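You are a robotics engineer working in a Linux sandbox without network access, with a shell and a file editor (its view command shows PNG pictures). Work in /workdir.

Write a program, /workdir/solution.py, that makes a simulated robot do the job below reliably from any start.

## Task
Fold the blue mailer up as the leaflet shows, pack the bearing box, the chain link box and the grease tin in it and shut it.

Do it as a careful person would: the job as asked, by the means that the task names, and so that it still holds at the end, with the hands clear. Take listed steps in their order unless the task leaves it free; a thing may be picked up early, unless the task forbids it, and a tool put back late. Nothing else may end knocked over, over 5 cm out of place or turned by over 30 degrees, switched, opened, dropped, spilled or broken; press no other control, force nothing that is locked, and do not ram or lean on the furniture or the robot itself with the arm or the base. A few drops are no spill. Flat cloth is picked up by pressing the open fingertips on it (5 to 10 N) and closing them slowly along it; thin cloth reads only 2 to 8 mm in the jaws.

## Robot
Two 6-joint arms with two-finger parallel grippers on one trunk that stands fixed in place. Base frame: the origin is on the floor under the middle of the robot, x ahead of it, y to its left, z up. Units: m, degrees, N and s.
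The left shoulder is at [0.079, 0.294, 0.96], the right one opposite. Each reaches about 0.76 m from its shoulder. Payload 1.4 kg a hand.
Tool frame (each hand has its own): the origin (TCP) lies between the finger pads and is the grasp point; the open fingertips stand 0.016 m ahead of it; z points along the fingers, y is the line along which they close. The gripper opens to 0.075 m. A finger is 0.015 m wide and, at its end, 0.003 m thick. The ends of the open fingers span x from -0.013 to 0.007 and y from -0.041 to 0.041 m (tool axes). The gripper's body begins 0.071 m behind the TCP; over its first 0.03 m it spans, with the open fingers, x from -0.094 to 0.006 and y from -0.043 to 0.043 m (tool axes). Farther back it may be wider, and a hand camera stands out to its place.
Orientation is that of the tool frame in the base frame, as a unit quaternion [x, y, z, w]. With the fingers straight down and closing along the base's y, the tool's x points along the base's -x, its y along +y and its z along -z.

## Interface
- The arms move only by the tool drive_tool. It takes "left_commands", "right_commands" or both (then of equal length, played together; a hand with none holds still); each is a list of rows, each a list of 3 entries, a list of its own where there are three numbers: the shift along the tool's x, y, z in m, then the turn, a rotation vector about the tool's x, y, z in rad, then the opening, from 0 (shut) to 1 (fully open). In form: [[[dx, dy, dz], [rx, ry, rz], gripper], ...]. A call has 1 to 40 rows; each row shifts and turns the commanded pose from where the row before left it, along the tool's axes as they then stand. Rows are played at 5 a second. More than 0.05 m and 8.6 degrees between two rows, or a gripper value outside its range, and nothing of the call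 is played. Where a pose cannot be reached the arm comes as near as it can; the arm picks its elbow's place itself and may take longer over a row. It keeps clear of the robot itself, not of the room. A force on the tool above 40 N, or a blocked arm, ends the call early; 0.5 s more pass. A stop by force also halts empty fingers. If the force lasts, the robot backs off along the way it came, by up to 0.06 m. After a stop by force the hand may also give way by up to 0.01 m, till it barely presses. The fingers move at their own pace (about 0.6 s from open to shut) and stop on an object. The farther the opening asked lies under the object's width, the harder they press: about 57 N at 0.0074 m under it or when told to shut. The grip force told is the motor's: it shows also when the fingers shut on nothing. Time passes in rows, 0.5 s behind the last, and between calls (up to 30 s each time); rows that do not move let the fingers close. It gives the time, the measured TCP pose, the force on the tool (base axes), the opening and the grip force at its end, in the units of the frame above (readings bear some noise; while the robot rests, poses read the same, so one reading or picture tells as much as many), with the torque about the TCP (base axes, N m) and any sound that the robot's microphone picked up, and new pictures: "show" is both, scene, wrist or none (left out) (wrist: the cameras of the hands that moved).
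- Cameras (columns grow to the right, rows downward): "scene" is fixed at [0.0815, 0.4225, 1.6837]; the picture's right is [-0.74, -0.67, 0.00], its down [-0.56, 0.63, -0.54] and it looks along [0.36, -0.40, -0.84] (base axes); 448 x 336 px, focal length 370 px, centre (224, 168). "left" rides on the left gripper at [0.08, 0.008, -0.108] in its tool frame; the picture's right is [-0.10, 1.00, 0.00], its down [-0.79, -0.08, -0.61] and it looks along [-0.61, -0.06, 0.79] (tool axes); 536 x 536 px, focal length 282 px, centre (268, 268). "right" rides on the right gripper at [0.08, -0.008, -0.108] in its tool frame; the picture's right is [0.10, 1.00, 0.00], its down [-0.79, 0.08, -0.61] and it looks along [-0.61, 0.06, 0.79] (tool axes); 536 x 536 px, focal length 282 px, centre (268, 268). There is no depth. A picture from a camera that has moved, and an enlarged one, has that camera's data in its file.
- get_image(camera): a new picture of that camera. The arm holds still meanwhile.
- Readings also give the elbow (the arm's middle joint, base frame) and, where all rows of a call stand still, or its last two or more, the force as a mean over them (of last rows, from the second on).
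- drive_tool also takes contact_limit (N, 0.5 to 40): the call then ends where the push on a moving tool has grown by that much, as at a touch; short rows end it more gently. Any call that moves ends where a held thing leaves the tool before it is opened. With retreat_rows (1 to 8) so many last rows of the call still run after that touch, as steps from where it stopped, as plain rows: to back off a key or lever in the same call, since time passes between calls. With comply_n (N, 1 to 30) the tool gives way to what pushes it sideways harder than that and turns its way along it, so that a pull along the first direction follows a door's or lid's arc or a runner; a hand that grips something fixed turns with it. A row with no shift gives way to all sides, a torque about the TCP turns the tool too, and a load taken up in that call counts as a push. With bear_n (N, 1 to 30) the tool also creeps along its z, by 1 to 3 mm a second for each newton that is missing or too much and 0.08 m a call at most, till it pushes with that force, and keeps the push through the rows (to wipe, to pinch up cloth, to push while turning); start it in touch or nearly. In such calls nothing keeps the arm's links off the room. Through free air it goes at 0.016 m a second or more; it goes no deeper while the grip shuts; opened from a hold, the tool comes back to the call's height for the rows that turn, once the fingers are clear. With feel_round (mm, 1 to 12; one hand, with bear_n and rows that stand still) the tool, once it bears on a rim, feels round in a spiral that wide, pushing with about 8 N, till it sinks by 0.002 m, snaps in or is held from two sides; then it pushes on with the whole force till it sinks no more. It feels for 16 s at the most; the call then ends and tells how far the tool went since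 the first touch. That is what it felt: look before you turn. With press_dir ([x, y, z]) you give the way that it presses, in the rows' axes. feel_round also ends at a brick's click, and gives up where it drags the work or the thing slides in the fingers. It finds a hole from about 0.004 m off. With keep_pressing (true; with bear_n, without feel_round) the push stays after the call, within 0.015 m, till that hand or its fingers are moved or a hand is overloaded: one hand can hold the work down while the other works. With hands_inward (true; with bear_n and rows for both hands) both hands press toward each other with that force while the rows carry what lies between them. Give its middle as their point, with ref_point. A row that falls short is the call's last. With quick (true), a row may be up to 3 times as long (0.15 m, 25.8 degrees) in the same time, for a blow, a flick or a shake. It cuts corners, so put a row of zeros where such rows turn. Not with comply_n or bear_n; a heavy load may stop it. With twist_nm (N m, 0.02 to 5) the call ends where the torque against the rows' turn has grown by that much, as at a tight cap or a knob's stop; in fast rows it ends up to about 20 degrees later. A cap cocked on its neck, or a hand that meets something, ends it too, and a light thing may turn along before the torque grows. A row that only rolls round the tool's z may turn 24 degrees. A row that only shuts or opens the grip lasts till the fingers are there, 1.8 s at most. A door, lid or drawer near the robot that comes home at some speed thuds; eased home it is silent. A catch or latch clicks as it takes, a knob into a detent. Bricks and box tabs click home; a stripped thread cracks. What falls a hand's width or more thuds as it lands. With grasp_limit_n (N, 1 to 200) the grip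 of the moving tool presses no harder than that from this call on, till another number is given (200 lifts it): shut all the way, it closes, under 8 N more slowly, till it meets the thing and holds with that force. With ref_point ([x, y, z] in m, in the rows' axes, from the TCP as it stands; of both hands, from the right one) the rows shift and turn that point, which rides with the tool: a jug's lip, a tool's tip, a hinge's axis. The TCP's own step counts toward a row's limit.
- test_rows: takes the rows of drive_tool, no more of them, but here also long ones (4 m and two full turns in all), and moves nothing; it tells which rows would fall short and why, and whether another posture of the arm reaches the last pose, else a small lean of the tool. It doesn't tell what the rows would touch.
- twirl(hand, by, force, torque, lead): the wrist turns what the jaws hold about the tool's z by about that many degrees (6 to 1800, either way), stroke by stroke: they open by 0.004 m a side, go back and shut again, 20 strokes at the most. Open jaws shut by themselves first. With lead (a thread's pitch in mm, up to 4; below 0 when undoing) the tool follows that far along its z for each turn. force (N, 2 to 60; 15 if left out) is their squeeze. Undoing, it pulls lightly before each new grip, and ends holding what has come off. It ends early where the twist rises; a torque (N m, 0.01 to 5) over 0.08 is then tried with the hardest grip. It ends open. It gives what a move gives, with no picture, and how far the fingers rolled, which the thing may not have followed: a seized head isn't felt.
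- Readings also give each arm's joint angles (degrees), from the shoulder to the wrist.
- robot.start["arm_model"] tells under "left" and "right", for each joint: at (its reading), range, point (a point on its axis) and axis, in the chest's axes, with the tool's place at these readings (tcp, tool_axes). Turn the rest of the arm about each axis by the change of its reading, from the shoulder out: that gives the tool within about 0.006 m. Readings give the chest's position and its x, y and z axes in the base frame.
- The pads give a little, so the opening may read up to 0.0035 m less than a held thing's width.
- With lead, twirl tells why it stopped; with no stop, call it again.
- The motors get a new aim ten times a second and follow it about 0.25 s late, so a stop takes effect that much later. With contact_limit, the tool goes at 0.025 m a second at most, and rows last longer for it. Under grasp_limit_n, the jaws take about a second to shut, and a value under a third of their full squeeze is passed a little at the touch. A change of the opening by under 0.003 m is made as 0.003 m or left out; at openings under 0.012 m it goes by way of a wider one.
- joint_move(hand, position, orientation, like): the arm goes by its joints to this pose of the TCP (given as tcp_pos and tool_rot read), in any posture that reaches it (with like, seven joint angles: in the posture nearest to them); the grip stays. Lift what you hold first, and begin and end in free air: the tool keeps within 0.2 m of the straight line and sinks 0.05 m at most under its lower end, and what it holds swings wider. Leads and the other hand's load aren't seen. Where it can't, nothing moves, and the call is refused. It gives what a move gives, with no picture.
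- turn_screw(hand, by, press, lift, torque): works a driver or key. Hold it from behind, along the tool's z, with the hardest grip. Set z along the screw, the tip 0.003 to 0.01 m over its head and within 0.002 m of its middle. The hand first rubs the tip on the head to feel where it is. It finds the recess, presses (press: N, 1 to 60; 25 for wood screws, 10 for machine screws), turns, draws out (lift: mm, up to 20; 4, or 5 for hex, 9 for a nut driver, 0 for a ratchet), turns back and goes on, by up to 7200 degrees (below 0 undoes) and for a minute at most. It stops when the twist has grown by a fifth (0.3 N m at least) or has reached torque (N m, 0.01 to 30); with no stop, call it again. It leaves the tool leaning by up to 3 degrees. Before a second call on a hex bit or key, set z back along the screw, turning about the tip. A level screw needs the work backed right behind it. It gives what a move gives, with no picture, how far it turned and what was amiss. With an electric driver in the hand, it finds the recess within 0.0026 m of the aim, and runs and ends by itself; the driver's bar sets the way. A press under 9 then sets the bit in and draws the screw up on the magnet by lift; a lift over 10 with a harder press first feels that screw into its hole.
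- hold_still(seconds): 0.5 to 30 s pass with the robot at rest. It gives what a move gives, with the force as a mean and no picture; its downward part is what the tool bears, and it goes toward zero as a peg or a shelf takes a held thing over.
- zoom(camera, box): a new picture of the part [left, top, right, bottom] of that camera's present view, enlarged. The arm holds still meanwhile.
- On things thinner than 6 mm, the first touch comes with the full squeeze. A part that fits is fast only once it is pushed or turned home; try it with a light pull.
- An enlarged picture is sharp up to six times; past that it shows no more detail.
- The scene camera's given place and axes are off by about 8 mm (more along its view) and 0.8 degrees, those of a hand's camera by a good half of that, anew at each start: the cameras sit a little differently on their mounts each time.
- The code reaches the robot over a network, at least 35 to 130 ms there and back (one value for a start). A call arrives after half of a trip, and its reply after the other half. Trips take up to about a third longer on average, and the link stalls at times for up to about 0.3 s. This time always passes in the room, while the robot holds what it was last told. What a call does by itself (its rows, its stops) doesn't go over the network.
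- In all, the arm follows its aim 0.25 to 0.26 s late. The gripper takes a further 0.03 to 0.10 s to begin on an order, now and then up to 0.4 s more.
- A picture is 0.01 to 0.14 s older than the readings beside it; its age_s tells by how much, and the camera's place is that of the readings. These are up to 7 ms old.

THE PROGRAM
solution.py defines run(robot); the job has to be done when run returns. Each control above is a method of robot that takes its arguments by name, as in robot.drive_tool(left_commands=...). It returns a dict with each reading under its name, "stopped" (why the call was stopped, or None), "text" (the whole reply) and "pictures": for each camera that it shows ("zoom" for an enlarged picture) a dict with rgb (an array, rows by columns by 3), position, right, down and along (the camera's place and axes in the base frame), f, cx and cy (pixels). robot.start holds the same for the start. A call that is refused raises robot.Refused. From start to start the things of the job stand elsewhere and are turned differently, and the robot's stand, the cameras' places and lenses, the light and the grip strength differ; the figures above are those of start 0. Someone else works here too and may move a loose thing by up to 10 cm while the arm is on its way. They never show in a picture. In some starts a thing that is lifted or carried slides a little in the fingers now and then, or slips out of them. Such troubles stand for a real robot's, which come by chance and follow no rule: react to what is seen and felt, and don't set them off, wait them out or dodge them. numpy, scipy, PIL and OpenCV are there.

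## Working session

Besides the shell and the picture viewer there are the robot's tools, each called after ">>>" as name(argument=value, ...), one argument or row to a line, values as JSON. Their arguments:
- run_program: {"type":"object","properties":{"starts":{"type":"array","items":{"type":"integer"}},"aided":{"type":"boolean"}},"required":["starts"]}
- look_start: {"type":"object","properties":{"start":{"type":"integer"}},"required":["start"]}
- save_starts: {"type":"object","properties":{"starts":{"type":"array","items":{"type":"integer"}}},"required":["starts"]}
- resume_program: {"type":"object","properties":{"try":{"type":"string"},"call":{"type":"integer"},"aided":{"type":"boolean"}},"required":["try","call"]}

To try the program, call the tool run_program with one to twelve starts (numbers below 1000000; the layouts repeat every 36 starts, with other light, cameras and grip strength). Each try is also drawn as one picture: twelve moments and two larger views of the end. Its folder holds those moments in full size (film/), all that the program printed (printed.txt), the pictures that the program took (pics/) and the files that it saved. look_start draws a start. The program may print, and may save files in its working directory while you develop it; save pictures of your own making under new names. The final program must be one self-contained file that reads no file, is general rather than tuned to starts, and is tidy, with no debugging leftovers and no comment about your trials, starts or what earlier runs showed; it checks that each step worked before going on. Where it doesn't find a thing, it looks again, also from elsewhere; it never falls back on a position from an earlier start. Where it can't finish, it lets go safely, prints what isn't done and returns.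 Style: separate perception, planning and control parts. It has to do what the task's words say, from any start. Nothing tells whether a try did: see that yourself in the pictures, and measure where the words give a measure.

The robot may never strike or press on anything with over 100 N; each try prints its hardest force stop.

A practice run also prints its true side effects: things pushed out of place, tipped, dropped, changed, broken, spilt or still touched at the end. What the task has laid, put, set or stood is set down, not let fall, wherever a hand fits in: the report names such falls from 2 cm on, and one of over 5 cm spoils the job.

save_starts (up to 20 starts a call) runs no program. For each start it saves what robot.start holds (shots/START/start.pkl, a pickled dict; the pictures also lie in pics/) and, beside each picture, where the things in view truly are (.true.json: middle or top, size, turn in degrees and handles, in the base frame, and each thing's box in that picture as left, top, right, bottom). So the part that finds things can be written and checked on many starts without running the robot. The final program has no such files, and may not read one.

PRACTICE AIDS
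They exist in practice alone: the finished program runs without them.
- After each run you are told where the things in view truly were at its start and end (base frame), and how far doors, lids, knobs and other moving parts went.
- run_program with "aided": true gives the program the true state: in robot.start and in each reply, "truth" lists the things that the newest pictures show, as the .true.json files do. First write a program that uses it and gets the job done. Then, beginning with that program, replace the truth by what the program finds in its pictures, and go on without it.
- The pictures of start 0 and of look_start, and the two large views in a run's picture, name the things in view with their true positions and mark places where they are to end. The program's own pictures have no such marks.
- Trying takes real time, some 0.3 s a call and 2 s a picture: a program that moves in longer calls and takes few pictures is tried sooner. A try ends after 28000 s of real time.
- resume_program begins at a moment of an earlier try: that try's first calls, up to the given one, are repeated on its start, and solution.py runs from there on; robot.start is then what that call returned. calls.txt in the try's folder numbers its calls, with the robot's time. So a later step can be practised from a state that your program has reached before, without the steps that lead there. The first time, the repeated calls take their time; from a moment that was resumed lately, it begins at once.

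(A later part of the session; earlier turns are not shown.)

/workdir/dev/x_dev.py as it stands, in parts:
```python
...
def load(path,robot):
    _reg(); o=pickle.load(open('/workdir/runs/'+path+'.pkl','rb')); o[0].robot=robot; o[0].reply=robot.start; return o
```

```bash
cd /workdir; cat dev/c_arm.py dev/d_see.py
```

```text
# =============================================================================
# Arm model: nominal kinematics, and the errors that are measured anew each time
# =============================================================================

MOVING_JOINTS = [0, 1, 3, 4, 5, 6]


def joint_reading(reply, hand):
    return np.radians(np.array(reply[hand + "_joint angles"])[MOVING_JOINTS])


def pose_reading(reply, hand):
    return Pose(reply[hand + "_tcp_pos"], Rotation.from_quat(reply[hand + "_tool_rot"]).as_matrix())


def picture_pose(picture):
    axes = np.column_stack([picture["right"], picture["down"], picture["along"]])
    return Pose(picture["position"], Rotation.from_matrix(axes).as_matrix())


class Chain:
    """The arm as its motors see it."""

    LINK_MASS = np.array([1.2, 1.0, 0.45, 0.4, 0.6])

    def __init__(self, start, hand):
        model, chest = start["arm_model"][hand], np.array(start["chest position"])
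        self.home = np.radians(np.array(model["at"])[MOVING_JOINTS])
        self.limits = np.radians(np.array(model["range"])[MOVING_JOINTS])
        self.limits[2, 0] = np.radians(20)
        self.points = np.array(model["point"])[MOVING_JOINTS] + chest
        self.axes = np.array([unit(a) for a in np.array(model["axis"])[MOVING_JOINTS]])
        self.tool = Pose(np.array(model["tcp"]) + chest,
                         Rotation.from_matrix(np.array(model["tool_axes"]).T).as_matrix())
        self._k = np.array([skew(a) for a in self.axes])
        self._kk = self._k @ self._k

    def forward(self, q):
        """The tool's pose, and each joint's point and axis."""
        d = (q - self.home)[:, None, None]
        turns = np.eye(3) + np.sin(d) * self._k + (1 - np.cos(d)) * self._kk
        R, t = np.eye(3), np.zeros(3)
        points, axes = np.empty((6, 3)), np.empty((6, 3))
        for i in range(6):
            points[i], axes[i] = R @ self.points[i] + t, R @ self.axes[i]
            R = R @ turns[i]
            t = points[i] - R @ self.points[i]
        return Pose(R @ self.tool.p + t, R @ self.tool.R), points, axes

    def jacobian(self, q, at=None):
        pose, points, axes = self.forward(q)
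        return pose, np.vstack([np.cross(axes, (pose.p if at is None else at) - points).T, axes.T])

    def weight_torque(self, q):
        """Roughly what the arm's own weight puts on each joint, in N m."""
        pose, points, axes = self.forward(q)
        centres = np.vstack([(points[1:4] + points[2:5]) / 2, points[5], pose @ [-0.04, 0, -0.1]])
        mass = np.cumsum(self.LINK_MASS[::-1])[::-1]
        moment = np.cumsum((centres * self.LINK_MASS[:, None])[::-1], 0)[::-1]
        arm = moment - mass[:, None] * points[1:]
        return np.r_[0, 9.81 * (arm[:, 0] * axes[1:, 1] - arm[:, 1] * axes[1:, 0])]

    def inverse(self, goal, seed, margin=0.0, steps=40):
        """Joint angles for a pose, and what is left of the error in m."""
        low, high = self.limits[:, 0] + margin, self.limits[:, 1] - margin
        q = np.clip(seed, low, high)
        for _ in range(steps):
            pose, jac = self.jacobian(q)
            error = np.r_[goal.p - pose.p, 0.2 * log_rot(goal.R @ pose.R.T)]
            if error @ error < 1e-10:
                break
            jac[3:] *= 0.2
            step = jac.T @ np.linalg.solve(jac @ jac.T + 5e-5 * np.eye(6), error)
            before, q = q, np.clip(q + step * min(1.0, 0.5 / np.abs(step).max()), low, high)
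            if np.abs(q - before).max() < 2e-5:
                break
        return q, np.linalg.norm(error)


class ArmModel:
    """Where the tool and its camera truly are, given the motors' readings.

    The errors are, six numbers each: joint offsets, the arm's footing, the camera's
    mount, the joints' sag under weight, and their play."""

    PRIOR = np.r_[np.zeros(18), np.radians([0, 0.04, 0.1, 1.0, 1.5, 1.3]),
                  np.radians([0.17, 0.1, 0.07, 0.13, 0.17, 0.3])]
    SPREAD = np.r_[np.radians([0.5, 0.6, 0.7, 2.5, 2.0, 1.5]),
                   np.radians([0.4, 0.8, 0.4]), [0.012, 0.012, 0.008],
                   np.radians([0.45, 0.45, 0.45]), [0.005, 0.005, 0.005],
                   np.radians([1e-3, 0.04, 0.08, 0.3, 0.5, 0.6]),
                   np.radians([0.04, 0.04, 0.04, 0.05, 0.06, 0.08])]

    def __init__(self, start, hand):
        self.chain = Chain(start, hand)
        self.mount = pose_reading(start, hand).inverse() @ picture_pose(start["pictures"][hand])
        self.errors = self.PRIOR.copy()

    def _footing(self):
        R, base = exp_rot(self.errors[6:9]), self.chain.points[0]
        return Pose(base - R @ base + self.errors[9:12], R)

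    def _bend(self, q, way):
        return self.errors[:6] + self.errors[18:24] * self.chain.weight_torque(q) - self.errors[24:] * way

    def true_mount(self):
        return Pose(self.mount.p + self.errors[15:18], exp_rot(self.errors[12:15]) @ self.mount.R)

    def tool(self, q, way=0.0):
        """way: for each joint, the sign of its last motion."""
        return self._footing() @ self.chain.forward(q + self._bend(q, way))[0]

    def camera(self, q, way=0.0):
        return self.tool(q, way) @ self.true_mount()

    def camera_jacobian(self, q, way):
        """The camera's shift and turn in the base frame for a change of each error."""
        tool, camera = self.tool(q, way), self.camera(q, way)
        joints = self.chain.jacobian(q + self._bend(q, way), at=self._footing().inverse() @ camera.p)[1]
        zero, eye = np.zeros((3, 3)), np.eye(3)
        footing = np.block([[-skew(camera.p - self.chain.points[0]), eye], [eye, zero]])
        mount = np.block([[zero, tool.R], [tool.R, zero]])
        return np.hstack([joints, footing, mount, joints * self.chain.weight_torque(q), -joints * way])

    def solve(self, goal, seed, way=0.0, margin=np.radians(3)):
        """The readings at which the tool truly has this pose, and the miss in m."""
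        goal = self._footing().inverse() @ goal
        bent, miss = self.chain.inverse(goal, seed + self._bend(seed, way), steps=30, margin=-0.1)
        q = bent - self._bend(bent - self.errors[:6], way)
        over = np.maximum(self.chain.limits[:, 0] + margin - q, q - self.chain.limits[:, 1] + margin)
        return q, miss + 0.2 * max(0.0, over.max())


# =============================================================================
# Perception
# =============================================================================

class View:
    """A picture with its lens; pose is the camera's place in the base frame."""

    def __init__(self, picture, pose=None, blockers=np.zeros((0, 4))):
        self.blockers = blockers
        self.rgb = np.asarray(picture["rgb"])
        self.f, self.centre = picture["f"], np.array([picture["cx"], picture["cy"]])
        self.size = np.array(self.rgb.shape[1::-1])
        self.pose = picture_pose(picture) if pose is None else pose
        self.smooth = cv2.GaussianBlur(self.rgb.astype("f4"), (0, 0), 0.7)
        r, g, b = np.moveaxis(self.smooth, -1, 0)
        self.blue = ((b - r > 0.3 * b + 4) & (b > g) & (b > 25)).astype("f4")
        self.chroma = b - r

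    def pixels(self, local):
        """Pixels of points given in the camera's frame."""
        return self.centre + self.f * local[..., :2] / np.maximum(local[..., 2:], 1e-3)

    def project(self, points):
        return self.pixels(self.pose.inverse() @ points)

    def shows(self, pixels, border=4):
        return np.all((pixels > border) & (pixels < self.size - border), -1)

    def rays(self, pixels):
        """Rays through these pixels, in the camera's frame, each one unit deep."""
        pixels = np.asarray(pixels, float)
        return np.concatenate([(pixels - self.centre) / self.f, np.ones(pixels.shape[:-1] + (1,))], -1)

    def hidden(self, points):
        """Whether one of the robot's arms stands before these points."""
        sight = points - self.pose.p
        reach = np.linalg.norm(sight, axis=1)[:, None]
        centres = self.blockers[:, :3] - self.pose.p
        along = (sight / reach) @ centres.T
        aside = (centres ** 2).sum(1) - along ** 2
        return ((along > 0.03) & (along < reach) & (aside < (self.blockers[:, 3] + 0.004) ** 2)).any(1)

    def on_plane(self, pixels, height):
        """Where the rays through these pixels meet the level plane at this height."""
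        rays = self.rays(pixels) @ self.pose.R.T
        return self.pose.p + rays * (height - self.pose.p[2]) / np.minimum(rays[..., 2:], -1e-3)

    def pixel_jacobian(self, local):
        """Change of the pixels for a shift of points in the camera's frame."""
        jac = np.zeros((len(local), 2, 3))
        jac[:, 0, 0] = jac[:, 1, 1] = self.f / local[:, 2]
        jac[:, :, 2] = -self.f * local[:, :2] / local[:, 2:] ** 2
        return jac


def sample(image, pixels):
    return map_coordinates(image, [pixels[..., 1] - 0.5, pixels[..., 0] - 0.5], order=1, mode="nearest")


def edge_normals(view, local, along, outward):
    """Unit normals in the picture of edges given in the camera's frame."""
    jac = view.pixel_jacobian(local)
    tangent = np.einsum("nij,nj->ni", jac, along)
    normal = np.c_[tangent[:, 1], -tangent[:, 0]]
    normal /= np.linalg.norm(normal, axis=1)[:, None] + 1e-9
    return normal * np.sign(np.einsum("ni,nij,nj->n", normal, jac, outward))[:, None], jac


def find_rim(view, pixels, normal, reach):
    """Along each normal, the offset at which blue card gives way to the bench."""
    red, blue = view.smooth[..., 0], view.smooth[..., 2]
    step = 0.25 if reach < 5 else 0.5
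    offsets = np.arange(-reach, reach + 0.01, step)
    n = normal[:, None]
    line = pixels[:, None] + offsets[:, None] * n
    if reach >= 5:
        score = sample(view.blue, line - 1.5 * n) - sample(view.blue, line + 1.5 * n)
        score *= sample(red, line + 5 * n) > sample(blue, line + 5 * n) * 0.95
        score *= 16 * (1 - 0.4 * np.abs(offsets) / reach)
    else:
        score = sample(blue, line - 0.6 * n) - sample(blue, line + 0.6 * n)
    rows, best = np.arange(len(pixels)), score.argmax(1)
    found = (score[rows, best] > 7) & (best > 0) & (best < len(offsets) - 1) & view.shows(pixels)
    offset = offsets[best]
    if reach < 5:
        k = np.clip(best, 1, len(offsets) - 2)
        a, b, c = score[rows, k - 1], score[rows, k], score[rows, k + 1]
        offset = offset + step * np.clip(0.5 * (a - c) / (a - 2 * b + c - 1e-9), -1, 1)
        edge = pixels + offset[:, None] * normal
        found &= sample(view.blue, edge - 2.5 * normal) > 0.9
        found &= sample(red, edge + 2.5 * normal) > 0.85 * sample(blue, edge + 2.5 * normal)
    return offset, found


def fit_flat_blank(view, guess):
    """The camera's pose in the flat blank's frame and its information matrix, or None."""
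    points, outward = FLAT_RIM
    camera = guess
    for reach in (40, 25, 14, 8, 5, 4, 2.5, 2.5):
        to_camera = camera.inverse()
        local = to_camera @ points
        normal, jac = edge_normals(view, local, np.cross(outward, EZ) @ camera.R, outward @ camera.R)
        offset, found = find_rim(view, view.pixels(local), normal, reach)
        found &= local[:, 2] > 0.03
        if found.sum() < 40:
            return None
        slope = -np.einsum("ni,nij->nj", normal, jac)[found] @ to_camera.R
        rows = np.c_[slope, np.cross(points[found] - camera.p, slope)]
        step, scale = np.zeros(6), max(0.4, reach / 6)
        for k in range(6):
            weight = 1 / (1 + ((offset[found] - rows @ step) / (scale * (4 if k < 2 else 1))) ** 2)
            info = rows.T @ (rows * weight[:, None])
            step = np.linalg.solve(info + np.diag([1e3] * 3 + [1e2] * 3), rows.T @ (weight * offset[found]))
        camera = Pose(camera.p + step[:3], exp_rot(step[3:]) @ camera.R)
    close = np.abs(offset[found] - rows @ step) < 0.6
    if close.sum() < 60 or close.mean() < 0.75:
        return None
    return camera, info / 0.6 ** 2


def locate_flat_blank(views, height):
    """A rough pose of the flat blank from a search over the whole bench, or None."""
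    cell = 0.005
    xs, ys = np.arange(-0.1, 1.1, cell), np.arange(-0.6, 0.9, cell)
    grid = np.stack(np.meshgrid(xs, ys, [height], indexing="ij"), -1)[:, :, 0]
    evidence = np.zeros(grid.shape[:2], "f4")
    for view in views:
        pixels = view.project(grid)
        seen = view.shows(pixels, 1)
        bench = (view.smooth[..., 0] > 1.12 * view.smooth[..., 2] + 2).astype("f4")
        evidence += seen * (sample(view.blue, pixels) - sample(bench, pixels))
    evidence = np.clip(evidence, -1, 1)
    half, best = 66, (0.0, None)
    for yaw in np.arange(-180, 180, 3.0):
        shape = np.zeros((2 * half + 1,) * 2, "u1")
        for panel in PANELS.values():
            corners = (panel.outline @ turn(EZ, yaw).T)[:, 1::-1] / cell + half
            cv2.fillPoly(shape, [np.round(corners * 16).astype("i4")], 1, shift=4)
        template = 2.0 * shape - cv2.dilate(shape, np.ones((9, 9), "u1"))
        score = cv2.matchTemplate(evidence, template.astype("f4"), cv2.TM_CCORR) / np.abs(template).sum()
        i, j = np.unravel_index(score.argmax(), score.shape)
        if score[i, j] > best[0]:
            best = score[i, j], Pose(grid[i + half, j + half], turn(EZ, yaw))
    return best[1] if best[0] > 0.3 else None


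class EdgeSet:
    """The borders between blue and not blue that a view should show of the mailer."""

    def __init__(self, view, camera, mailer, names=PANELS):
        owners = np.array([name for name in names for _ in CUT_EDGES[name][0]])
        points = np.vstack([mailer.panels[name] @ CUT_EDGES[name][0] for name in names])
        along = np.vstack([CUT_EDGES[name][1] @ mailer.panels[name].R.T for name in names])
        local = camera.inverse() @ points
        keep = (local[:, 2] > 0.04) & view.shows(view.pixels(local)) & ~view.hidden(points)
        owners, points, along, local = owners[keep], points[keep], along[keep], local[keep]
        pixels, jac = view.pixels(local), view.pixel_jacobian(local) @ camera.R.T
        tangent = np.einsum("nij,nj->ni", jac, along)
        length = np.linalg.norm(tangent, axis=1)
        normal = np.c_[tangent[:, 1], -tangent[:, 0]] / (length[:, None] + 1e-9)
        probes = np.vstack([pixels + k * normal for k in (0, -2.2, -0.5, 0.5, 2.2)])
        depth, blue = mailer.cast(camera.p, view.rays(probes) @ camera.R.T)
        depth, blue = depth.reshape(5, -1), blue.reshape(5, -1)
        keep = (depth[0] > local[:, 2] - 0.003) & (length * local[:, 2] > 0.25 * view.f)
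        keep &= (blue[1] == blue[2]) & (blue[2] != blue[3]) & (blue[3] == blue[4])
        self.view, self.owners, self.points, self.pixels = view, owners[keep], points[keep], pixels[keep]
        self.normal = normal[keep] * np.where(blue[1][keep], 1, -1)[:, None]
        self.slope = np.einsum("ni,nij->nj", self.normal, jac[keep])

    def search(self, reach):
        """Along each normal, the offset in pixels of the border that the picture shows."""
        offsets = np.arange(-reach - 1, reach + 1.01, 0.5)
        line = self.pixels[:, None] + offsets[:, None] * self.normal[:, None]
        chroma, blue = sample(self.view.chroma, line), sample(self.view.blue, line)
        drop = chroma[:, :-4] - chroma[:, 4:]
        drop *= (blue[:, :-4] > 0.5) & (chroma[:, 4:] < 0.62 * chroma[:, :-4])
        offsets = offsets[2:-2]
        score = np.sqrt(np.maximum(drop, 0)) * (1 - 0.45 * np.abs(offsets) / reach)
        rows, best = np.arange(len(line)), score.argmax(1)
        around = np.clip(best[:, None] + np.arange(-2, 3), 0, len(offsets) - 1)
        weight = np.maximum(chroma[:, 1:-3] - chroma[:, 3:-1], 0)[rows[:, None], around] ** 2 + 1e-6
        return (weight * offsets[around]).sum(1) / weight.sum(1), drop[rows, best] > 9

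    def support(self, reach=2.0):
        offset, found = self.search(reach + 1)
        return found & (np.abs(offset) < reach)


def fit_mailer(views, mailer, spread, shift=0.01, reaches=(24, 14, 8, 5, 3, 3)):
    """Fits the mailer's place, and the creases named in spread (degrees), to the pictures.

    Returns the mailer and, for each view, its edges."""
    names = list(spread)
    first = 3 + len(names)
    firmness = 1 / np.r_[shift, shift, 8 * shift, np.radians(list(spread.values())),
                         np.tile([0.0006] * 3 + [np.radians(0.2)] * 3, len(views))] ** 2
    change, guess = np.zeros(len(firmness)), mailer

    def state():
        pose = Pose(guess.pose.p + [*change[:2], 0], exp_rot(change[2] * EZ) @ guess.pose.R)
        bends = {name: guess.angles[name] + np.degrees(d) for name, d in zip(names, change[3:])}
        fitted = Mailer(pose, guess.angles | bends)
        cameras = [Pose(view.pose.p + d[:3], exp_rot(d[3:]) @ view.pose.R)
                   for view, d in zip(views, change[first:].reshape(-1, 6))]
        return fitted, [EdgeSet(view, camera, fitted) for view, camera in zip(views, cameras)]

    for reach in reaches:
        mailer, edge_sets = state()
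        rows, misses = [], []
        for k, edges in enumerate(edge_sets):
            offset, found = edges.search(reach)
            points, slope = edges.points[found], edges.slope[found]
            block = np.zeros((len(points), len(change)))
            block[:, :2] = slope[:, :2]
            block[:, 2] = np.cross(points - mailer.pose.p, slope)[:, 2]
            for i, name in enumerate(names):
                hinge, axis = mailer.crease(name)
                carried = np.isin(edges.owners[found], [n for n in PANELS if name in lineage(n)])
                block[:, 3 + i] = carried * (np.cross(points - hinge, slope) @ axis)
            block[:, first + 6 * k:first + 6 * k + 6] = -np.c_[slope, np.cross(points - edges.view.pose.p, slope)]
            rows.append(block)
            misses.append(offset[found])
        rows, misses = np.vstack(rows), np.concatenate(misses)
        step, scale = np.zeros(len(change)), max(0.7, reach / 5)
        for k in range(7):
            weight = 1 / (1 + ((misses - rows @ step) / (scale * max(1, 4 - k))) ** 2) / (2 * scale) ** 2
            step = np.linalg.solve(rows.T @ (rows * weight[:, None]) + np.diag(firmness),
                                   rows.T @ (weight * misses) - firmness * change)
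        change += step
    return state()


def scan_crease(views, mailer, name, angles):
    """Among these angles, the one at which the panel's edges show best."""
    def merit(angle):
        bent = mailer.bent({name: angle})
        seen = np.concatenate([EdgeSet(view, view.pose, bent).support(3.0) for view in views])
        return seen.sum() - 0.5 * (~seen).sum()
    return max(angles, key=merit)


FINGERTIPS = np.array([[0.0052, -0.039, 0.0158], [0.0052, 0.039, 0.0158]])


def find_fingertips(views, mount):
    """Pixels of the two open fingertips: they are what stays dark in all these pictures."""
    brightest = np.max([view.smooth[..., 2] for view in views], 0)
    tips = []
    for expected in views[0].pixels(mount.inverse() @ FINGERTIPS):
        left, top = (expected - [40, 45]).astype(int)
        patch = cv2.resize(brightest[top:top + 100, left:left + 80], None, fx=4, fy=4,
                           interpolation=cv2.INTER_CUBIC)
        light, dark = np.median(patch[:60]), np.percentile(patch[-60:], 10)
        labels = cv2.connectedComponents((patch < (light + dark) / 2).astype("u1"))[1]
        rows, columns = np.nonzero(labels == np.bincount(labels[-1][labels[-1] > 0], minlength=2).argmax())
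        if light < 1.4 * dark or len(rows) == 0 or rows.min() < 4 or np.sum(rows == rows.min() + 12) > 44:
            return None
        tips.append([left + (columns[rows < rows.min() + 6].mean() + 0.5) / 4, top + rows.min() / 4])
    return np.array(tips)


class Calibration:
    """Finds both arms' errors from hand-camera pictures of the flat blank.

    Each stay of the blank has its own unknown place; the plane it lies in sets the height."""

    SCATTER = np.diag([0.0005 ** 2] * 3 + [np.radians(0.2) ** 2] * 3)

    def __init__(self, models, height):
        self.models, self.height = models, height
        self.sightings, self.stays, self.tips = [], [], {}

    def blank(self, stay=-1):
        x, y, yaw = self.stays[stay]
        return Pose([x, y, self.height], exp_rot(yaw * EZ))

    def new_stay(self, pose):
        self.stays.append(np.array([pose.p[0], pose.p[1], np.radians(heading(pose.R[:, 0]))]))

    def add(self, hand, q, way, camera, info):
        """camera and info: what fit_flat_blank gave."""
        lever = np.eye(6)
        lever[:3, 3:] = skew(camera.R @ [0, 0, 0.14])
        covariance = np.linalg.inv(info) + lever @ self.SCATTER @ lever.T
        whiten = np.linalg.cholesky(np.linalg.inv(covariance)).T
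        self.sightings.append((hand, q, way, camera, whiten, len(self.stays) - 1))

    def _sighting_rows(self, sighting, count):
        hand, q, way, camera, whiten, stay = sighting
        model, blank = self.models[hand], self.blank(stay)
        ours, seen = model.camera(q, way), blank @ camera
        rows = np.zeros((6, count))
        first = 30 * HANDS.index(hand)
        rows[:, first:first + 30] = model.camera_jacobian(q, way)
        rows[:2, 60 + 3 * stay:62 + 3 * stay] = -np.eye(2)
        rows[:, 62 + 3 * stay] = -np.r_[np.cross(EZ, seen.p - blank.p), EZ]
        whiten = whiten @ np.kron(np.eye(2), blank.R.T)
        return whiten @ rows, whiten @ np.r_[seen.p - ours.p, log_rot(seen.R @ ours.R.T)]

    def _tip_rows(self, hand, count):
        view, pixels = self.tips[hand]
        mount = self.models[hand].true_mount()
        local = mount.inverse() @ FINGERTIPS
        rows = np.zeros((4, count))
        first = 30 * HANDS.index(hand) + 12
        for i, jac in enumerate(view.pixel_jacobian(local)):
            rows[2 * i:2 * i + 2, first:first + 6] = (
                jac @ mount.R.T @ np.c_[skew(FINGERTIPS[i] - mount.p), -np.eye(3)])
        return rows / 0.4, (pixels - view.pixels(local)).ravel() / 0.4

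    def solve(self):
        """Fits everything and returns each sighting's misfit, in standard deviations."""
        count = 60 + 3 * len(self.stays)
        firmness = np.r_[1 / ArmModel.SPREAD ** 2, 1 / ArmModel.SPREAD ** 2, np.ones(count - 60)]
        for round_ in range(5):
            drift = np.concatenate([ArmModel.PRIOR - self.models[hand].errors for hand in HANDS])
            info, pull = np.diag(firmness), firmness * np.r_[drift, np.zeros(count - 60)]
            blocks = [self._sighting_rows(s, count) for s in self.sightings]
            misfits = [np.linalg.norm(miss) / np.sqrt(6) for _, miss in blocks]
            for rows, miss in blocks + [self._tip_rows(hand, count) for hand in self.tips]:
                weight = 1.0 if round_ < 2 else 1 / (1 + np.mean(miss ** 2) / 4)
                info += weight * rows.T @ rows
                pull += weight * rows.T @ miss
            step = np.linalg.solve(info, pull)
            for i, hand in enumerate(HANDS):
                self.models[hand].errors += step[30 * i:30 * i + 30]
            for i, stay in enumerate(self.stays):
                stay += step[60 + 3 * i:63 + 3 * i]
        return np.array(misfits)
```

```bash
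cd /workdir; cat dev/e_plan.py dev/f_ctl.py
```

```text
# =============================================================================
# Planning: free space
# =============================================================================

class Step:
    """A true tool pose to pass, with the gap of the fingers (m), the force to exert (N)
    and the bends that the mailer should then have."""

    def __init__(self, pose, gap=None, force=(0, 0, 0), speed=None, bends=None):
        self.pose, self.gap, self.force = pose, gap, np.array(force, float)
        self.speed, self.bends = speed, bends

    def moved(self, motion):
        return Step(motion @ self.pose, self.gap, motion.R @ self.force, self.speed, self.bends)


def _hand_spheres():
    """Spheres that fill the shut hand (x, y, z, radius), and how each moves with the gap."""
    spheres = []
    for height, thick, width in ((2, 3, 12), (8, 4, 18), (15, 5, 24), (24, 6.5, 32),
                                 (35, 10, 42), (49, 14, 56), (66, 21, 84)):
        for x in np.linspace(6 - thick / 2, 6 - width + thick / 2, int(np.ceil(width / max(thick, 7)))):
            spheres += [(x, side * thick / 2, 16 - height, thick / 2, side / 2) for side in (1, -1)]
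    spheres += [(x, y, -88, 19, 0) for x in (-77, -44, -11) for y in (-28, 0, 28)]
    spheres += [(-44, 0, -122, 34, 0), (-44, 0, -160, 34, 0),
                (88, 0, -116, 20, 0), (55, 0, -128, 10, 0), (20, 0, -138, 12, 0)]
    spheres = np.array(spheres, float)
    return spheres[:, :4] * MM, spheres[:, 4]


HAND_SPHERES, HAND_SLIDE = _hand_spheres()
FINGER_END = np.count_nonzero(HAND_SPHERES[:, 2] > -0.012)


def arm_spheres(model, q, gap):
    """Spheres round the hand and the arm, from the fingertips to the elbow."""
    hand = model.tool(q) @ (HAND_SPHERES[:, :3] + np.outer(HAND_SLIDE * gap, EY))
    _, shoulder, elbow, wrist, knuckle, _ = model.chain.forward(q)[1]
    links = [np.r_[knuckle, 0.045], np.r_[(knuckle + wrist) / 2, 0.045], np.r_[(shoulder + elbow) / 2, 0.045]]
    links += [np.r_[wrist + (elbow - wrist) * k, 0.048] for k in (0, 0.25, 0.5, 0.75, 1)]
    return np.vstack([np.c_[hand, HAND_SPHERES[:, 3]], links])


def room_clearance(spheres):
    """Each sphere's distance from the bench, the walls, the robot's own shelf, and the
    part of the bench on the right that is left to the tray and the leaflet."""
    x, y, z, radius = spheres.T

    def outside(*excess):
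        return np.linalg.norm(np.maximum(excess, 0), axis=0)

    shelf = outside(x - 0.15, 0.85 - z, z - 0.92)
    shelf[-6] = np.inf
    tray = outside(y, z - BENCH - 0.025)
    leaflet = outside(y - 0.07, 0.85 * (0.49 - x) + 0.52 * (z - BENCH), z - 1.02)
    return np.min([z - BENCH, 0.72 - x, 0.64 - y, y + 0.58, shelf, tray, leaflet], 0) - radius


def sphere_distances(ours, theirs):
    if len(theirs) == 0:
        return np.full(len(ours), np.inf)
    between = np.linalg.norm(ours[:, None, :3] - theirs[:, :3], axis=2)
    return (between - theirs[:, 3]).min(1) - ours[:, 3]


class Space:
    """What an arm has to keep clear of: the room, card, and the other arm's spheres."""

    ARM_MARGIN = 0.012

    def __init__(self, cloud, other=np.zeros((0, 4))):
        self.tree, self.other = cKDTree(cloud), other

    def clearance(self, spheres, touching=False):
        """The least distance to anything; when touching, the fingers' ends do not count."""
        card = self.tree.query(spheres[:, :3], distance_upper_bound=0.1)[0] - CARD / 2 - spheres[:, 3]
        things = np.minimum(card, room_clearance(spheres))
        if touching:
            things[:FINGER_END] = np.inf
        return min(things.min(), sphere_distances(spheres, self.other).min() - self.ARM_MARGIN)


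def find_posture(model, pose, near=None):
    """Joint angles for a true tool pose, or None."""
    bearing = np.radians(heading(pose.p - model.chain.points[0])) * np.sign(model.chain.axes[0, 2])
    seeds = [np.r_[bearing, np.radians([35, 90, 55, 90, roll])] for roll in (-60, 60)]
    for seed in seeds if near is None else [near]:
        q, miss = model.solve(pose, seed)
        if miss < 5e-4:
            return q
    return None


def joint_margin(model, q):
    """Degrees to the nearest joint limit."""
    return np.degrees(min((q - model.chain.limits[:, 0]).min(), (model.chain.limits[:, 1] - q).min()))


def find_route(model, start, goal, gap, space, margin=0.015):
    """Postures that lead from start to goal through free space."""
    def room_at(q):
        return space.clearance(arm_spheres(model, q, gap))

    leeway = [(q, min(margin, room_at(q) - 0.002)) for q in (start, goal)]

    def free(a, b):
        for k in np.linspace(0, 1, int(np.degrees(np.abs(b - a).max()) / 2) + 2)[1:]:
            q = a + (b - a) * k
            needed = min(least + 0.02 * np.abs(q - end).max() for end, least in leeway)
            if room_at(q) < min(margin, needed):
                return False
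        return True

    def ways_out(q):
        pose, out = model.tool(q), [q]
        for shift in (-0.05 * pose.R[:, 2], 0.06 * EZ, -0.1 * pose.R[:, 2], 0.12 * EZ):
            backed = find_posture(model, pose.shifted(shift), q)
            if backed is not None and free(q, backed):
                out.append(backed)
        return out

    if free(start, goal):
        return [goal]
    exits, entries = ways_out(start), ways_out(goal)
    pairs = [(a, b) for a in exits for b in entries]
    for a, b in sorted(pairs, key=lambda ab: np.abs(ab[0] - start).sum() + np.abs(ab[1] - goal).sum()):
        if free(a, b):
            return [a, b, goal]
    chance = np.random.default_rng(0)
    low, high = model.chain.limits.T
    for attempt in range(300):
        a, b = pairs[chance.integers(len(pairs))]
        via = a + (b - a) * chance.uniform(0, 1, 6) + chance.normal(0, 0.1 + attempt / 500, 6)
        via = np.clip(via - [0, chance.uniform(0, 0.6), 0, 0, 0, 0], low + 0.1, high - 0.1)
        if room_at(via) > margin and free(a, via) and free(via, b):
            return [a, via, b, goal]
    raise JobFailed("there is no free way for the arm")


class Stroke:
    """Steps for one hand, in named parts, checked for reach and room."""

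    def __init__(self, **parts):
        self.parts = parts
        self.postures, self.spheres, self.merit = [], [], -np.inf

    def steps(self):
        return [step for part in self.parts.values() for step in part]

    def rate(self, model, space_at, to_beat=-np.inf):
        """The merit is the least of all margins, in mm of room or degrees of joint range."""
        q, gap, bends, merit = None, 0.0, {}, np.inf
        for step in self.steps():
            q = find_posture(model, step.pose, q)
            if q is None:
                return
            gap, bends = gap if step.gap is None else step.gap, step.bends or bends
            spheres = arm_spheres(model, q, gap)
            room = space_at(bends).clearance(spheres, touching=True) / MM
            self.postures.append(q)
            self.spheres.append(spheres)
            merit = min(merit, room + 6, joint_margin(model, q), (np.degrees(q[2]) - 22) / 1.5)
            if merit <= to_beat:
                return
        self.merit = merit


def choose_stroke(model, strokes, space_at, enough=12.0):
    """The first stroke with enough margin, or else the one with the most; None if none works."""
    best = None
    for stroke in strokes:
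        stroke.rate(model, space_at, best.merit if best else 0.0)
        if stroke.merit > (best.merit if best else 0.0):
            best = stroke
            if best.merit >= enough:
                break
    return best


# =============================================================================
# Control
# =============================================================================

ROW_TIME = 0.2
STIFFNESS = np.array([80.0, 80.0, 80.0, 10.0, 10.0, 10.0])


class Arm:
    """One arm's state, and the rows that make its soft joints follow a path."""

    def __init__(self, start, hand):
        self.hand, self.model = hand, ArmModel(start, hand)
        self.chain = self.model.chain
        self.q = joint_reading(start, hand)
        self.aim, self.command = self.q.copy(), self.q.copy()
        self.way, self.force = np.zeros(6), np.zeros(3)
        self.gap = min(FULL_GAP, start[hand + "_finger_gap"])
        self.friction_scale = np.ones(6)

    def pose(self):
        return self.model.tool(self.q, self.way)

    def goal(self):
        return self.model.tool(self.aim, self.way)

    def camera(self):
        return self.model.camera(self.q, self.way)

    def friction(self, q):
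        """How far each joint trails its command."""
        load = np.abs(self.chain.weight_torque(q))
        return self.friction_scale * np.radians([0.33, 1.0, 0.7, 0.65, 0.75, 0.75]
                                                + load * [0, 0.04, 0.03, 0.55, 0.55, 0.3])

    def lead(self, q, force):
        """How far the command must lie beyond q for the tool to exert this force."""
        return self.chain.jacobian(q)[1][:3].T @ force / STIFFNESS if force.any() else 0.0

    def track(self, steps, speed):
        """Joint aims, gaps and forces, one for each row, along straight lines through the steps."""
        out, q, pose, gap, force = [], self.aim, self.goal(), self.gap, self.force
        for step in steps:
            distance, angle = pose.gap(step.pose)
            pace = (step.speed or speed) * ROW_TIME
            count = int(max(1, np.ceil(max(distance / pace, angle / min(7.0, pace * 400)) - 0.02)))
            new_gap = gap if step.gap is None else step.gap
            for k in np.arange(1, count + 1) / count:
                q, miss = self.model.solve(pose.toward(step.pose, k), q, self.way, margin=np.radians(1.5))
                if miss > 0.002:
                    raise JobFailed(f"the {self.hand} arm cannot reach {np.round(step.pose.p, 3)}")
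                out.append((q, gap + k * (new_gap - gap), force + k * (step.force - force)))
            pose, gap, force = step.pose, new_gap, step.force
        return out

    def joint_track(self, postures, gap=None):
        out, q = [], self.aim
        for posture in postures:
            travel = self.chain.forward(q)[0].gap(self.chain.forward(posture)[0])[0]
            count = int(max(1, np.ceil(max(np.degrees(np.abs(posture - q)).max() / 7, travel / 0.035))))
            out += [(q + (posture - q) * k / count, self.gap if gap is None else gap, np.zeros(3))
                    for k in range(1, count + 1)]
            q = posture
        return out

    def advance(self, aim, gap, force):
        """The command that brings the joints to this aim against their friction."""
        change = aim - self.aim
        self.way = np.where(np.abs(change) > np.radians(0.04), np.sign(change),
                            np.clip(self.way + change / np.radians(0.04), -1, 1))
        self.aim, self.gap, self.force = aim, gap, force
        return self.clamp(aim + self.way * self.friction(aim) + self.lead(aim, force))

    def clamp(self, q):
        return np.clip(q, self.chain.limits[:, 0] + 0.004, self.chain.limits[:, 1] - 0.004)

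    def rows_needed(self, command):
        distance, angle = self.chain.forward(self.command)[0].gap(self.chain.forward(command)[0])
        return int(max(1, np.ceil(max(distance / 0.046, angle / 8.2))))

    def rows_to(self, command, count):
        first, last = self.chain.forward(self.command)[0], self.chain.forward(command)[0]
        rows, before = [], first
        for k in range(1, count + 1):
            pose = first.toward(last, k / count)
            change = before.inverse() @ pose
            rows.append([change.p.tolist(), log_rot(change.R).tolist(), float(np.clip(self.gap / FULL_GAP, 0, 1))])
            before = pose
        self.command = command
        return rows


class Body:
    """Both arms and the cameras, behind the robot's calls."""

    def __init__(self, robot):
        self.robot, self.reply = robot, robot.start
        self.arms = {hand: Arm(robot.start, hand) for hand in HANDS}

    def _read(self, reply):
        self.reply = reply
        for hand, arm in self.arms.items():
            if hand + "_joint angles" in reply:
                arm.q = joint_reading(reply, hand)
        return reply

    def _play(self, rows, **options):
        count = len(next(iter(rows.values())))
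        for first in range(0, count, 40):
            commands = {hand + "_commands": r[first:first + 40] for hand, r in rows.items()}
            reply = self._read(self.robot.drive_tool(**commands, **options))
            if reply["stopped"] or "out of reach" in reply["text"]:
                for hand in rows:
                    self._start_afresh(self.arms[hand])
                raise JobFailed(reply["stopped"] or [l for l in reply["text"].split("\n") if "out of reach" in l][0])

    @staticmethod
    def _start_afresh(arm):
        arm.aim, arm.command = arm.q.copy(), arm.q.copy()
        arm.way, arm.force = np.zeros(6), np.zeros(3)

    def follow(self, tracks, rest=1, **options):
        """Plays the arms' tracks together; the shorter one holds still at its end."""
        rows = {hand: [] for hand in tracks}
        for k in range(max(len(track) for track in tracks.values()) + rest):
            commands = {hand: self.arms[hand].advance(*track[k]) if k < len(track) else self.arms[hand].command
                        for hand, track in tracks.items()}
            count = max(self.arms[hand].rows_needed(command) for hand, command in commands.items())
            for hand, command in commands.items():
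                rows[hand] += self.arms[hand].rows_to(command, count)
        self._play(rows, **options)

    def move(self, hand, steps, speed=0.05, **options):
        self.follow({hand: self.arms[hand].track(steps, speed)}, **options)

    def settle(self, hand, within=0.0012, tries=3):
        """Nudges the joints that have stuck short of their aim or slid past it."""
        arm = self.arms[hand]
        for _ in range(tries):
            distance, angle = arm.pose().gap(arm.goal())
            if distance < within and angle < 1.0:
                break
            error = arm.aim - arm.q
            off = np.abs(error) > np.radians(0.12)
            back = off & (error * arm.way < 0.5 * np.abs(error))
            arm.way = np.where(off, np.sign(error), arm.way)
            command = arm.command + off * 0.8 * error + back * 1.6 * arm.way * arm.friction(arm.aim)
            command = arm.clamp(command)
            self._play({hand: arm.rows_to(command, arm.rows_needed(command)) + arm.rows_to(command, 1)})
        return arm.pose().gap(arm.goal())[0]

    def look(self, hand):
        picture = self.robot.get_image(camera=hand)["pictures"][hand]
        return View(picture, self.arms[hand].camera())
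```

```bash
cd /workdir; cat dev/x_dev.py dev/y_cal.py dev/y_prim.py dev/mk.sh dev/lib.sh dev/show.sh; cat dev/e11.py
```

```text
import pickle, time, os
np.set_printoptions(precision=4, suppress=True, linewidth=200)
def log(*a):
    open('log.txt','a').write(' '.join(str(x) for x in a)+'\n')
class Counted:
    def __init__(s,robot,n=0): s._r=robot; s.n=n; s.start=robot.start; s.Refused=robot.Refused; s.last=robot.start
    def __getattr__(s,k):
        if k.startswith('_'): raise AttributeError(k)
        f=getattr(s._r,k)
        def g(**kw):
            s.n+=1; r=f(**kw)
            if r.get('truth'): s.last=r
            return r
        return g
def truth(robot):
    return {t['name'].replace('blue mailer ',''):t for t in robot.last.get('truth') or []}
def angles(robot):
    T=truth(robot); m=T.get('blue mailer',{})
    return f"#{robot.n} t={robot.last.get('time_s')} M={m.get('centre')} {m.get('yaw')} tilt {m.get('tilt')} "+' '.join(f"{''.join(w[0] for w in k.split())}={t['now']:.0f}" for k,t in sorted(T.items()) if 'now' in t and abs(t['now'])>0.6)
def err(body,h):
    a=body.arms[h]; return f"{h} err {np.round((a.pose().p-a.goal().p)*1e3,1)} dq {np.round(np.degrees(a.q-a.aim),1)} F {body.reply[h+'_force']}"
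import sys, types
def _reg():
    m=types.ModuleType('<run_path>'); m.__dict__.update(globals()); sys.modules['<run_path>']=m
def save(name,robot,body,*more):
    _reg(); r,rep=body.robot,body.reply; body.robot=None; body.reply=None
    pickle.dump((body,)+more,open(name+'.pkl','wb')); body.robot,body.reply=r,rep; log('CHECKPOINT',name,robot.n)
def load(path,robot):
    _reg(); o=pickle.load(open('/workdir/runs/'+path+'.pkl','rb')); o[0].robot=robot; o[0].reply=robot.start; return o
def calib_postures(arm,blank,n,rng):
    sg=1 if arm.hand=='left' else -1; cands=[]
    base=arm.chain.points[0]
    for _ in range(250):
        p=blank.p+[rng.uniform(-.12,.12),rng.uniform(-.15,.15),rng.uniform(.07,.18)]
        az=heading(p-base)
        R=turn(EZ,az)@turn(EY,-rng.uniform(-15,55))@turn(EX,rng.uniform(-35,35))@turn(EZ,rng.uniform(-100,100))@DOWN
        cam=Pose(p,R)@arm.model.mount; d=R@unit([-.33,0,.9])
        if d[2]>-0.65 or cam.p[2]<.86 or cam.p[0]<0.24 or p[0]<0.28 or p[1]<-0.03: continue
        hit=cam.p+d*(blank.p[2]-cam.p[2])/d[2]
        if np.linalg.norm(hit-(blank@[.03,0,0]))>0.11: continue
        q,m=arm.model.solve(Pose(p,R),arm.chain.home,margin=np.radians(8))
        if m<1e-4: cands.append(q)
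    J=[np.diag([2000]*3+[300]*3)@arm.model.camera_jacobian(q,np.zeros(6))*ArmModel.SPREAD for q in cands]
    info=np.eye(30); out=[]
    for _ in range(n):
        k=int(np.argmax([np.linalg.slogdet(info+j.T@j)[1] for j in J])); info+=J[k].T@J[k]; out.append(cands.pop(k)); J.pop(k)
    return sorted(out,key=lambda q:q[5])
def park(body,h):
    a=body.arms[h]; q=a.chain.home.copy(); q[:]=np.radians([-35,0,95,80,90,0])
    return a.joint_track([q])

def calibrate(robot,body):
    rng=np.random.default_rng(0)
    views=[View(p) for p in robot.start['pictures'].values()]
    blank=locate_flat_blank(views,0.743)
    cal=Calibration({h:a.model for h,a in body.arms.items()},0.743); cal.new_stay(blank)
    for h,o in (HANDS,HANDS[::-1]):
        arm=body.arms[h]; body.follow({o:park(body,o)}); vs=[]
        for q in calib_postures(arm,cal.blank(),8,rng):
            body.follow({h:arm.joint_track([q])},rest=4); v=body.look(h); vs.append(v)
            f=fit_flat_blank(v,cal.blank().inverse()@v.pose)
            if f is None: log('nofit'); continue
            cal.add(h,arm.q.copy(),arm.way.copy(),*f); m=cal.solve()
        cal.tips[h]=(vs[0],find_fingertips(vs,arm.model.mount)); log(np.round(cal.solve(),1))
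    body.follow({'right':park(body,'right')})
    return cal
TIP=np.array([0,0,.016])
def at(R,point,tool=TIP): return Pose(np.asarray(point)-R@tool,R)
def goto(body,h,pose,gap=None):
    a=body.arms[h]; best=None
    for roll in (a.aim[5],-1.3,1.3):
        s=a.aim.copy(); s[5]=roll
        q,m=a.model.solve(pose,s)
        if m<1e-3: best=q; break
    if best is None: raise JobFailed(f'no reach {m} {np.degrees(q)}')
    body.follow({h:a.joint_track([best],gap)})
def tilted(d,deg,sg):
    z=np.asarray(d)*np.sin(np.radians(deg))-EZ*np.cos(np.radians(deg)); return tool_axes(z,sg*np.cross(EZ,d))
def hold(body,B,h,xy,R,F=12):
    goto(body,h,at(R,B@[*xy,.06]),0)
    body.move(h,[Step(at(R,B@[*xy,.008]))]); body.settle(h)
    body.move(h,[Step(at(R,B@[*xy,0]),speed=.02),Step(at(R,B@[*xy,0]),force=[0,0,-F/2]),Step(at(R,B@[*xy,0]),force=[0,0,-F])]); log('hold',err(body,h))
def pusher(d,lean,sg,tilt,gap):
    side=np.cross(EZ,d); side=side*np.sign(side[0]+1e-3*side[1])
    z=unit(-EZ*np.cos(np.radians(lean))+side*np.sin(np.radians(lean))+d*np.tan(np.radians(tilt)))
    y=unit(d-z*(d@z)); x=np.cross(y,z); x=x*np.sign(x@side)*sg
    R=tool_axes(z,x); fw=np.sign(R[:,1]@d)
    low=np.array([-.0055*np.sign(R[2,0]) if abs(lean)>3 else 0,.003*fw if gap==0 else -fw*gap/2,.016])
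    return R,low
def other(h): return HANDS[1-HANDS.index(h)]
def mv(body,h,steps,speed=.04,rest=1):
    tr=body.arms[h].track(steps,speed); o=body.arms[other(h)]
    body.follow({h:tr,o.hand:[(o.aim,o.gap,np.r_[-.8*f[:2],o.force[2]]) for _,_,f in tr]},rest=rest)
def crease(robot,body,h,B,hinge,d,L,lean=0,sg=-1,top=178,F=6,first=48,tilt=-4,stops=(),gap=0):
    arm=body.arms[h]; H=B@[*hinge,-.0015]; d=B.R@np.r_[d,0]
    R,low=pusher(d,lean,sg,tilt,gap)
    def P(a,r,up=0): a=np.radians(a); return H-d*r*np.cos(a)+EZ*(r*np.sin(a)+up)
    def ax(a,f): a=np.radians(a); return f*(d*np.cos(a)-EZ*np.sin(a))
    def rep(s):
        p=arm.pose()@low-H; log(s,'r %.1f a %.1f z %.1f'%(1e3*np.hypot(p@d,p[2]),np.degrees(np.arctan2(p[2],-p@d)),p[2]*1e3),body.reply[h+'_force'],angles(robot).split('M=')[1])
    goto(body,h,at(R,P(0,L+.004,.04),low),gap)
    robot.get_image(camera=h)
    body.move(h,[Step(at(R,P(0,L+.004,.005),low))]); body.settle(h)
    body.move(h,[Step(at(R,P(0,L+.004,-.0035),low),speed=.015)])
    mv(body,h,[Step(at(R,P(0,L-.002,-.0035),low),force=ax(0,F),speed=.01),Step(at(R,P(0,L-.002,-.002),low),force=ax(0,F),speed=.003)]); rep('edge')
    mv(body,h,[Step(at(R,P(a,L-.002,-.0015),low),force=ax(a,F)) for a in range(3,first+1,3)]); rep('lift')
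    mv(body,h,[Step(at(R,P(first,L+.004),low)),Step(at(R,P(first-10,L+.012),low)),Step(at(R,P(20,L+.012),low)),Step(at(R,P(0,L+.005,.004),low))]); rep('free')
    if top<=first: return
    mv(body,h,[Step(at(R,P(a,L,-.012),low),force=ax(a,2)) for a in range(18,91,9)]); rep('behind')
    for t in (*stops,top):
        mv(body,h,[Step(at(R,P(a,L-.014),low),force=ax(a-90,a/70)) for a in np.linspace(95,t,9)]); rep('over')
        mv(body,h,[Step(at(R,P(a,L-.014),low)) for a in np.linspace(t,90,6)]+[Step(at(R,P(45,L-.004),low))]); rep('back')
    body.move(h,[Step(at(R,P(50,L+.03),low))])
cd /workdir; cat dev/[a-w]_*.py dev/x_dev.py "$@" > solution.py; python3 -m py_compile solution.py
cd /workdir; cat dev/[a-w]_*.py > tmp/lib.py
cd /workdir; d=$(ls -d runs/* | tail -1); echo $d; cat $d/log.txt | cut -c1-${1:-260}; tail -3 $d/printed.txt
def run(robot):
    robot=Counted(robot,35); body,cal=load('010_start22/c0',robot); B=cal.blank()
    hold(body,B,'right',(0,-.04),turn(EZ,50)@turn(EY,-25)@DOWN,18)
    h='left'; arm=body.arms[h]; L=.0525
    for name,x in (('left front ear',-.083),('left back ear',.083)):
      H=B@[x,.0899,-.0015]; d=-B.R[:,1]
      for gap,tilt,F,amax in ((.06,5,5,8),(.06,5,9,8),(0,4,5,8),(0,-10,7,8),(.06,5,7,40) if x<0 else (0,-10,7,40)):
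        R,low=pusher(d,0,-1,tilt,gap)
        def P(a,r,up=0): a=np.radians(a); return H-d*r*np.cos(a)+EZ*(r*np.sin(a)+up)
        def ax(a,f): a=np.radians(a); return f*(d*np.cos(a)-EZ*np.sin(a))
        out=[]
        def rep(s):
            p=arm.pose()@low-H; t=np.radians(truth(robot)[name]['now']); u=np.array([-p@d,p[2]])
            out.append('%s th%.1f ax%.1f tg%.1f F%.1f|'%(s,np.degrees(t),1e3*(u@[np.cos(t),np.sin(t)]-L),1e3*u@[-np.sin(t),np.cos(t)],-np.dot(body.reply[h+'_force'],ax(np.degrees(t),1))))
        goto(body,h,at(R,P(0,L+.004,.03),low),gap)
        if (gap,F)==(.06,5): robot.get_image(camera=h)
        body.move(h,[Step(at(R,P(0,L+.003,.005),low))]); body.settle(h)
        body.move(h,[Step(at(R,P(0,L+.003,-.0035),low),speed=.015)]); rep('dn')
        body.move(h,[Step(at(R,P(0,L-.002,-.0035),low),force=ax(0,F),speed=.01),Step(at(R,P(0,L-.002,-.002),low),force=ax(0,F),speed=.003)]); rep('ed')
        for a0 in range(0,amax,8):
            body.move(h,[Step(at(R,P(a,L-.002,-.0015),low),force=ax(a,F),speed=.02) for a in range(a0+2,a0+9,2)]); rep('up')
        body._read(robot.hold_still(seconds=6)); rep('hold')
        body.move(h,[Step(at(R,P(amax,L+.02),low))]); rep('off')
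        log(name,gap,tilt,F,' '.join(out))
    save('c1',robot,body,cal)
```

View /workdir/start0/pics/000_scene.png

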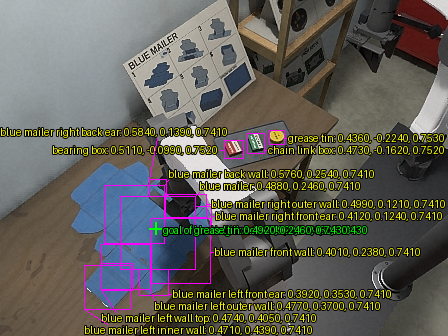

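```bash
cd /workdir; ls runs; ls runs/020*; ls pics tmp | head -60; python3 -c "
import json
d=json.load(open('shots/0/pics/000_scene.true.json')) if __import__('os').path.exists('shots/0/pics/000_scene.true.json') else None
print(json.dumps(d)[:3000])
"; ls shots/0 shots/0/pics
```

```text
003_start4
004_start0
005_start2
006_start19
006_start22
007_start14
008_start14
009_start22
010_start22
011_start22
012_start22
013_start22
014_start22
015_start22
016_start22
017_start22
018_start22
019_start22
020_start22
calls.txt
film
film.png
log.txt
pics
printed.txt
solution.py
pics:

tmp:
a.png
cal.py
cal2.py
ext.py
fing.py
geo.py
kp.py
lib.py
m.png
reach.py
rect.png
rect.py
sc0.png
sc1.png
t.py
tab.py
tips.py
top.png
top.py
{"time_s": 0.0, "things": [{"name": "blue mailer", "centre": [0.488, 0.246, 0.741], "size": [0.186, 0.113, 0.003], "yaw": -85.0, "tilt": 0, "foot_top_z": [0.74, 0.743], "box": [120, 196, 195, 269]}, {"name": "bearing box", "centre": [0.511, -0.099, 0.752], "size": [0.046, 0.044, 0.017], "yaw": -27.0, "tilt": 0, "foot_top_z": [0.744, 0.761], "box": [224, 140, 243, 158]}, {"name": "blue mailer inside", "top": [0.492, 0.246, 0.743], "size": [0.142, 0.086], "yaw": -85.0}, {"name": "chain link box", "centre": [0.473, -0.162, 0.752], "size": [0.06, 0.036, 0.017], "yaw": -34.0, "tilt": 0, "foot_top_z": [0.744, 0.761], "box": [247, 133, 264, 153]}, {"name": "grease tin", "centre": [0.436, -0.224, 0.753], "size": [0.046, 0.046, 0.018], "yaw": -31.0, "tilt": 0, "foot_top_z": [0.744, 0.762], "box": [269, 130, 284, 144]}, {"name": "blue mailer front wall", "centre": [0.401, 0.238, 0.741], "moves": "turns", "axis": [-0.09, 1.0, 0.0], "pivot": [0.432, 0.241, 0.741], "now": 0.0, "shut_open": [90.0, 0.0], "box": [151, 218, 210, 283]}, {"name": "blue mailer right front ear",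 "centre": [0.412, 0.124, 0.741], "handles": [[0.417, 0.105, 0.741]], "moves": "turns", "axis": [-1.0, -0.09, 0.0], "pivot": [0.408, 0.149, 0.741], "now": -0.0, "shut_open": [90.0, 0.0], "box": [195, 206, 211, 228]}, {"name": "blue mailer left front ear", "centre": [0.392, 0.353, 0.741], "handles": [[0.394, 0.373, 0.741]], "moves": "turns", "axis": [1.0, 0.09, 0.0], "pivot": [0.392, 0.328, 0.741], "now": -0.0, "shut_open": [90.0, 0.0], "box": [139, 269, 168, 295]}, {"name": "blue mailer right outer wall", "centre": [0.499, 0.121, 0.741], "moves": "turns", "axis": [-1.0, -0.09, 0.0], "pivot": [0.496, 0.153, 0.741], "now": -0.0, "shut_open": [90.0, 0.0], "box": [165, 194, 206, 217]}, {"name": "blue mailer right wall top", "centre": [0.502, 0.087, 0.741], "moves": "turns", "axis": [-1.0, -0.09, 0.0], "pivot": [0.502, 0.09, 0.741], "now": 0.0, "shut_open": [90.0, 0.0]}, {"name": "blue mailer left outer wall", "centre": [0.477, 0.37, 0.741], "moves": "turns", "axis": [1.0, 0.09, 0.0], "pivot": [0.48, 0.339, 0.741], "now": -0.0, "shut_open": [90.0, 0.0], "box": [101, 244, 150, 289]}, {"name": "blue mailer right inner wall", "centre": [0.505, 0.053, 0.741], "handles": [[0.507, 0.029, 0.741]], "moves": "turns", "axis": [-1.0, -0.09, 0.0], "pivot": [0.502, 0.083, 0.741], "now": 0.0, "shut_open": [90.0, 0.0]}, {"name": "blue mailer back wall", "centre": [0.576, 0.254, 0.741], "moves": "turns", "axis": [0.09, -1.0, 0.0], "pivot": [0.544, 0.251, 0.741], "now": -0.0, "shut_open": [90.0, 0.0], "box": [104, 185, 164, 243]}, {"name": "blue mailer left wall top", "centre": [0.474, 0.405, 0.741], "moves": "turns", "axis": [1.0, 0.09, 0.0], "pivot": [0.475, 0.402, 0.741], "now": 0.0, "shut_open": [90.0, 0.0], "box": [101, 263, 132, 290]}, {"name": "blue mailer right back ear", "centre": [0.584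, 0.139, 0.741], "handles": [[0.582, 0.119, 0.741]], "moves": "turns", "axis": [-1.0, -0.09, 0.0], "pivot": [0.584, 0.164
shots/0:
pics
start.pkl

shots/0/pics:
000_left.json
000_left.png
000_left.true.json
000_right.json
000_right.png
000_right.true.json
000_scene.json
000_scene.png
000_scene.true.json
```

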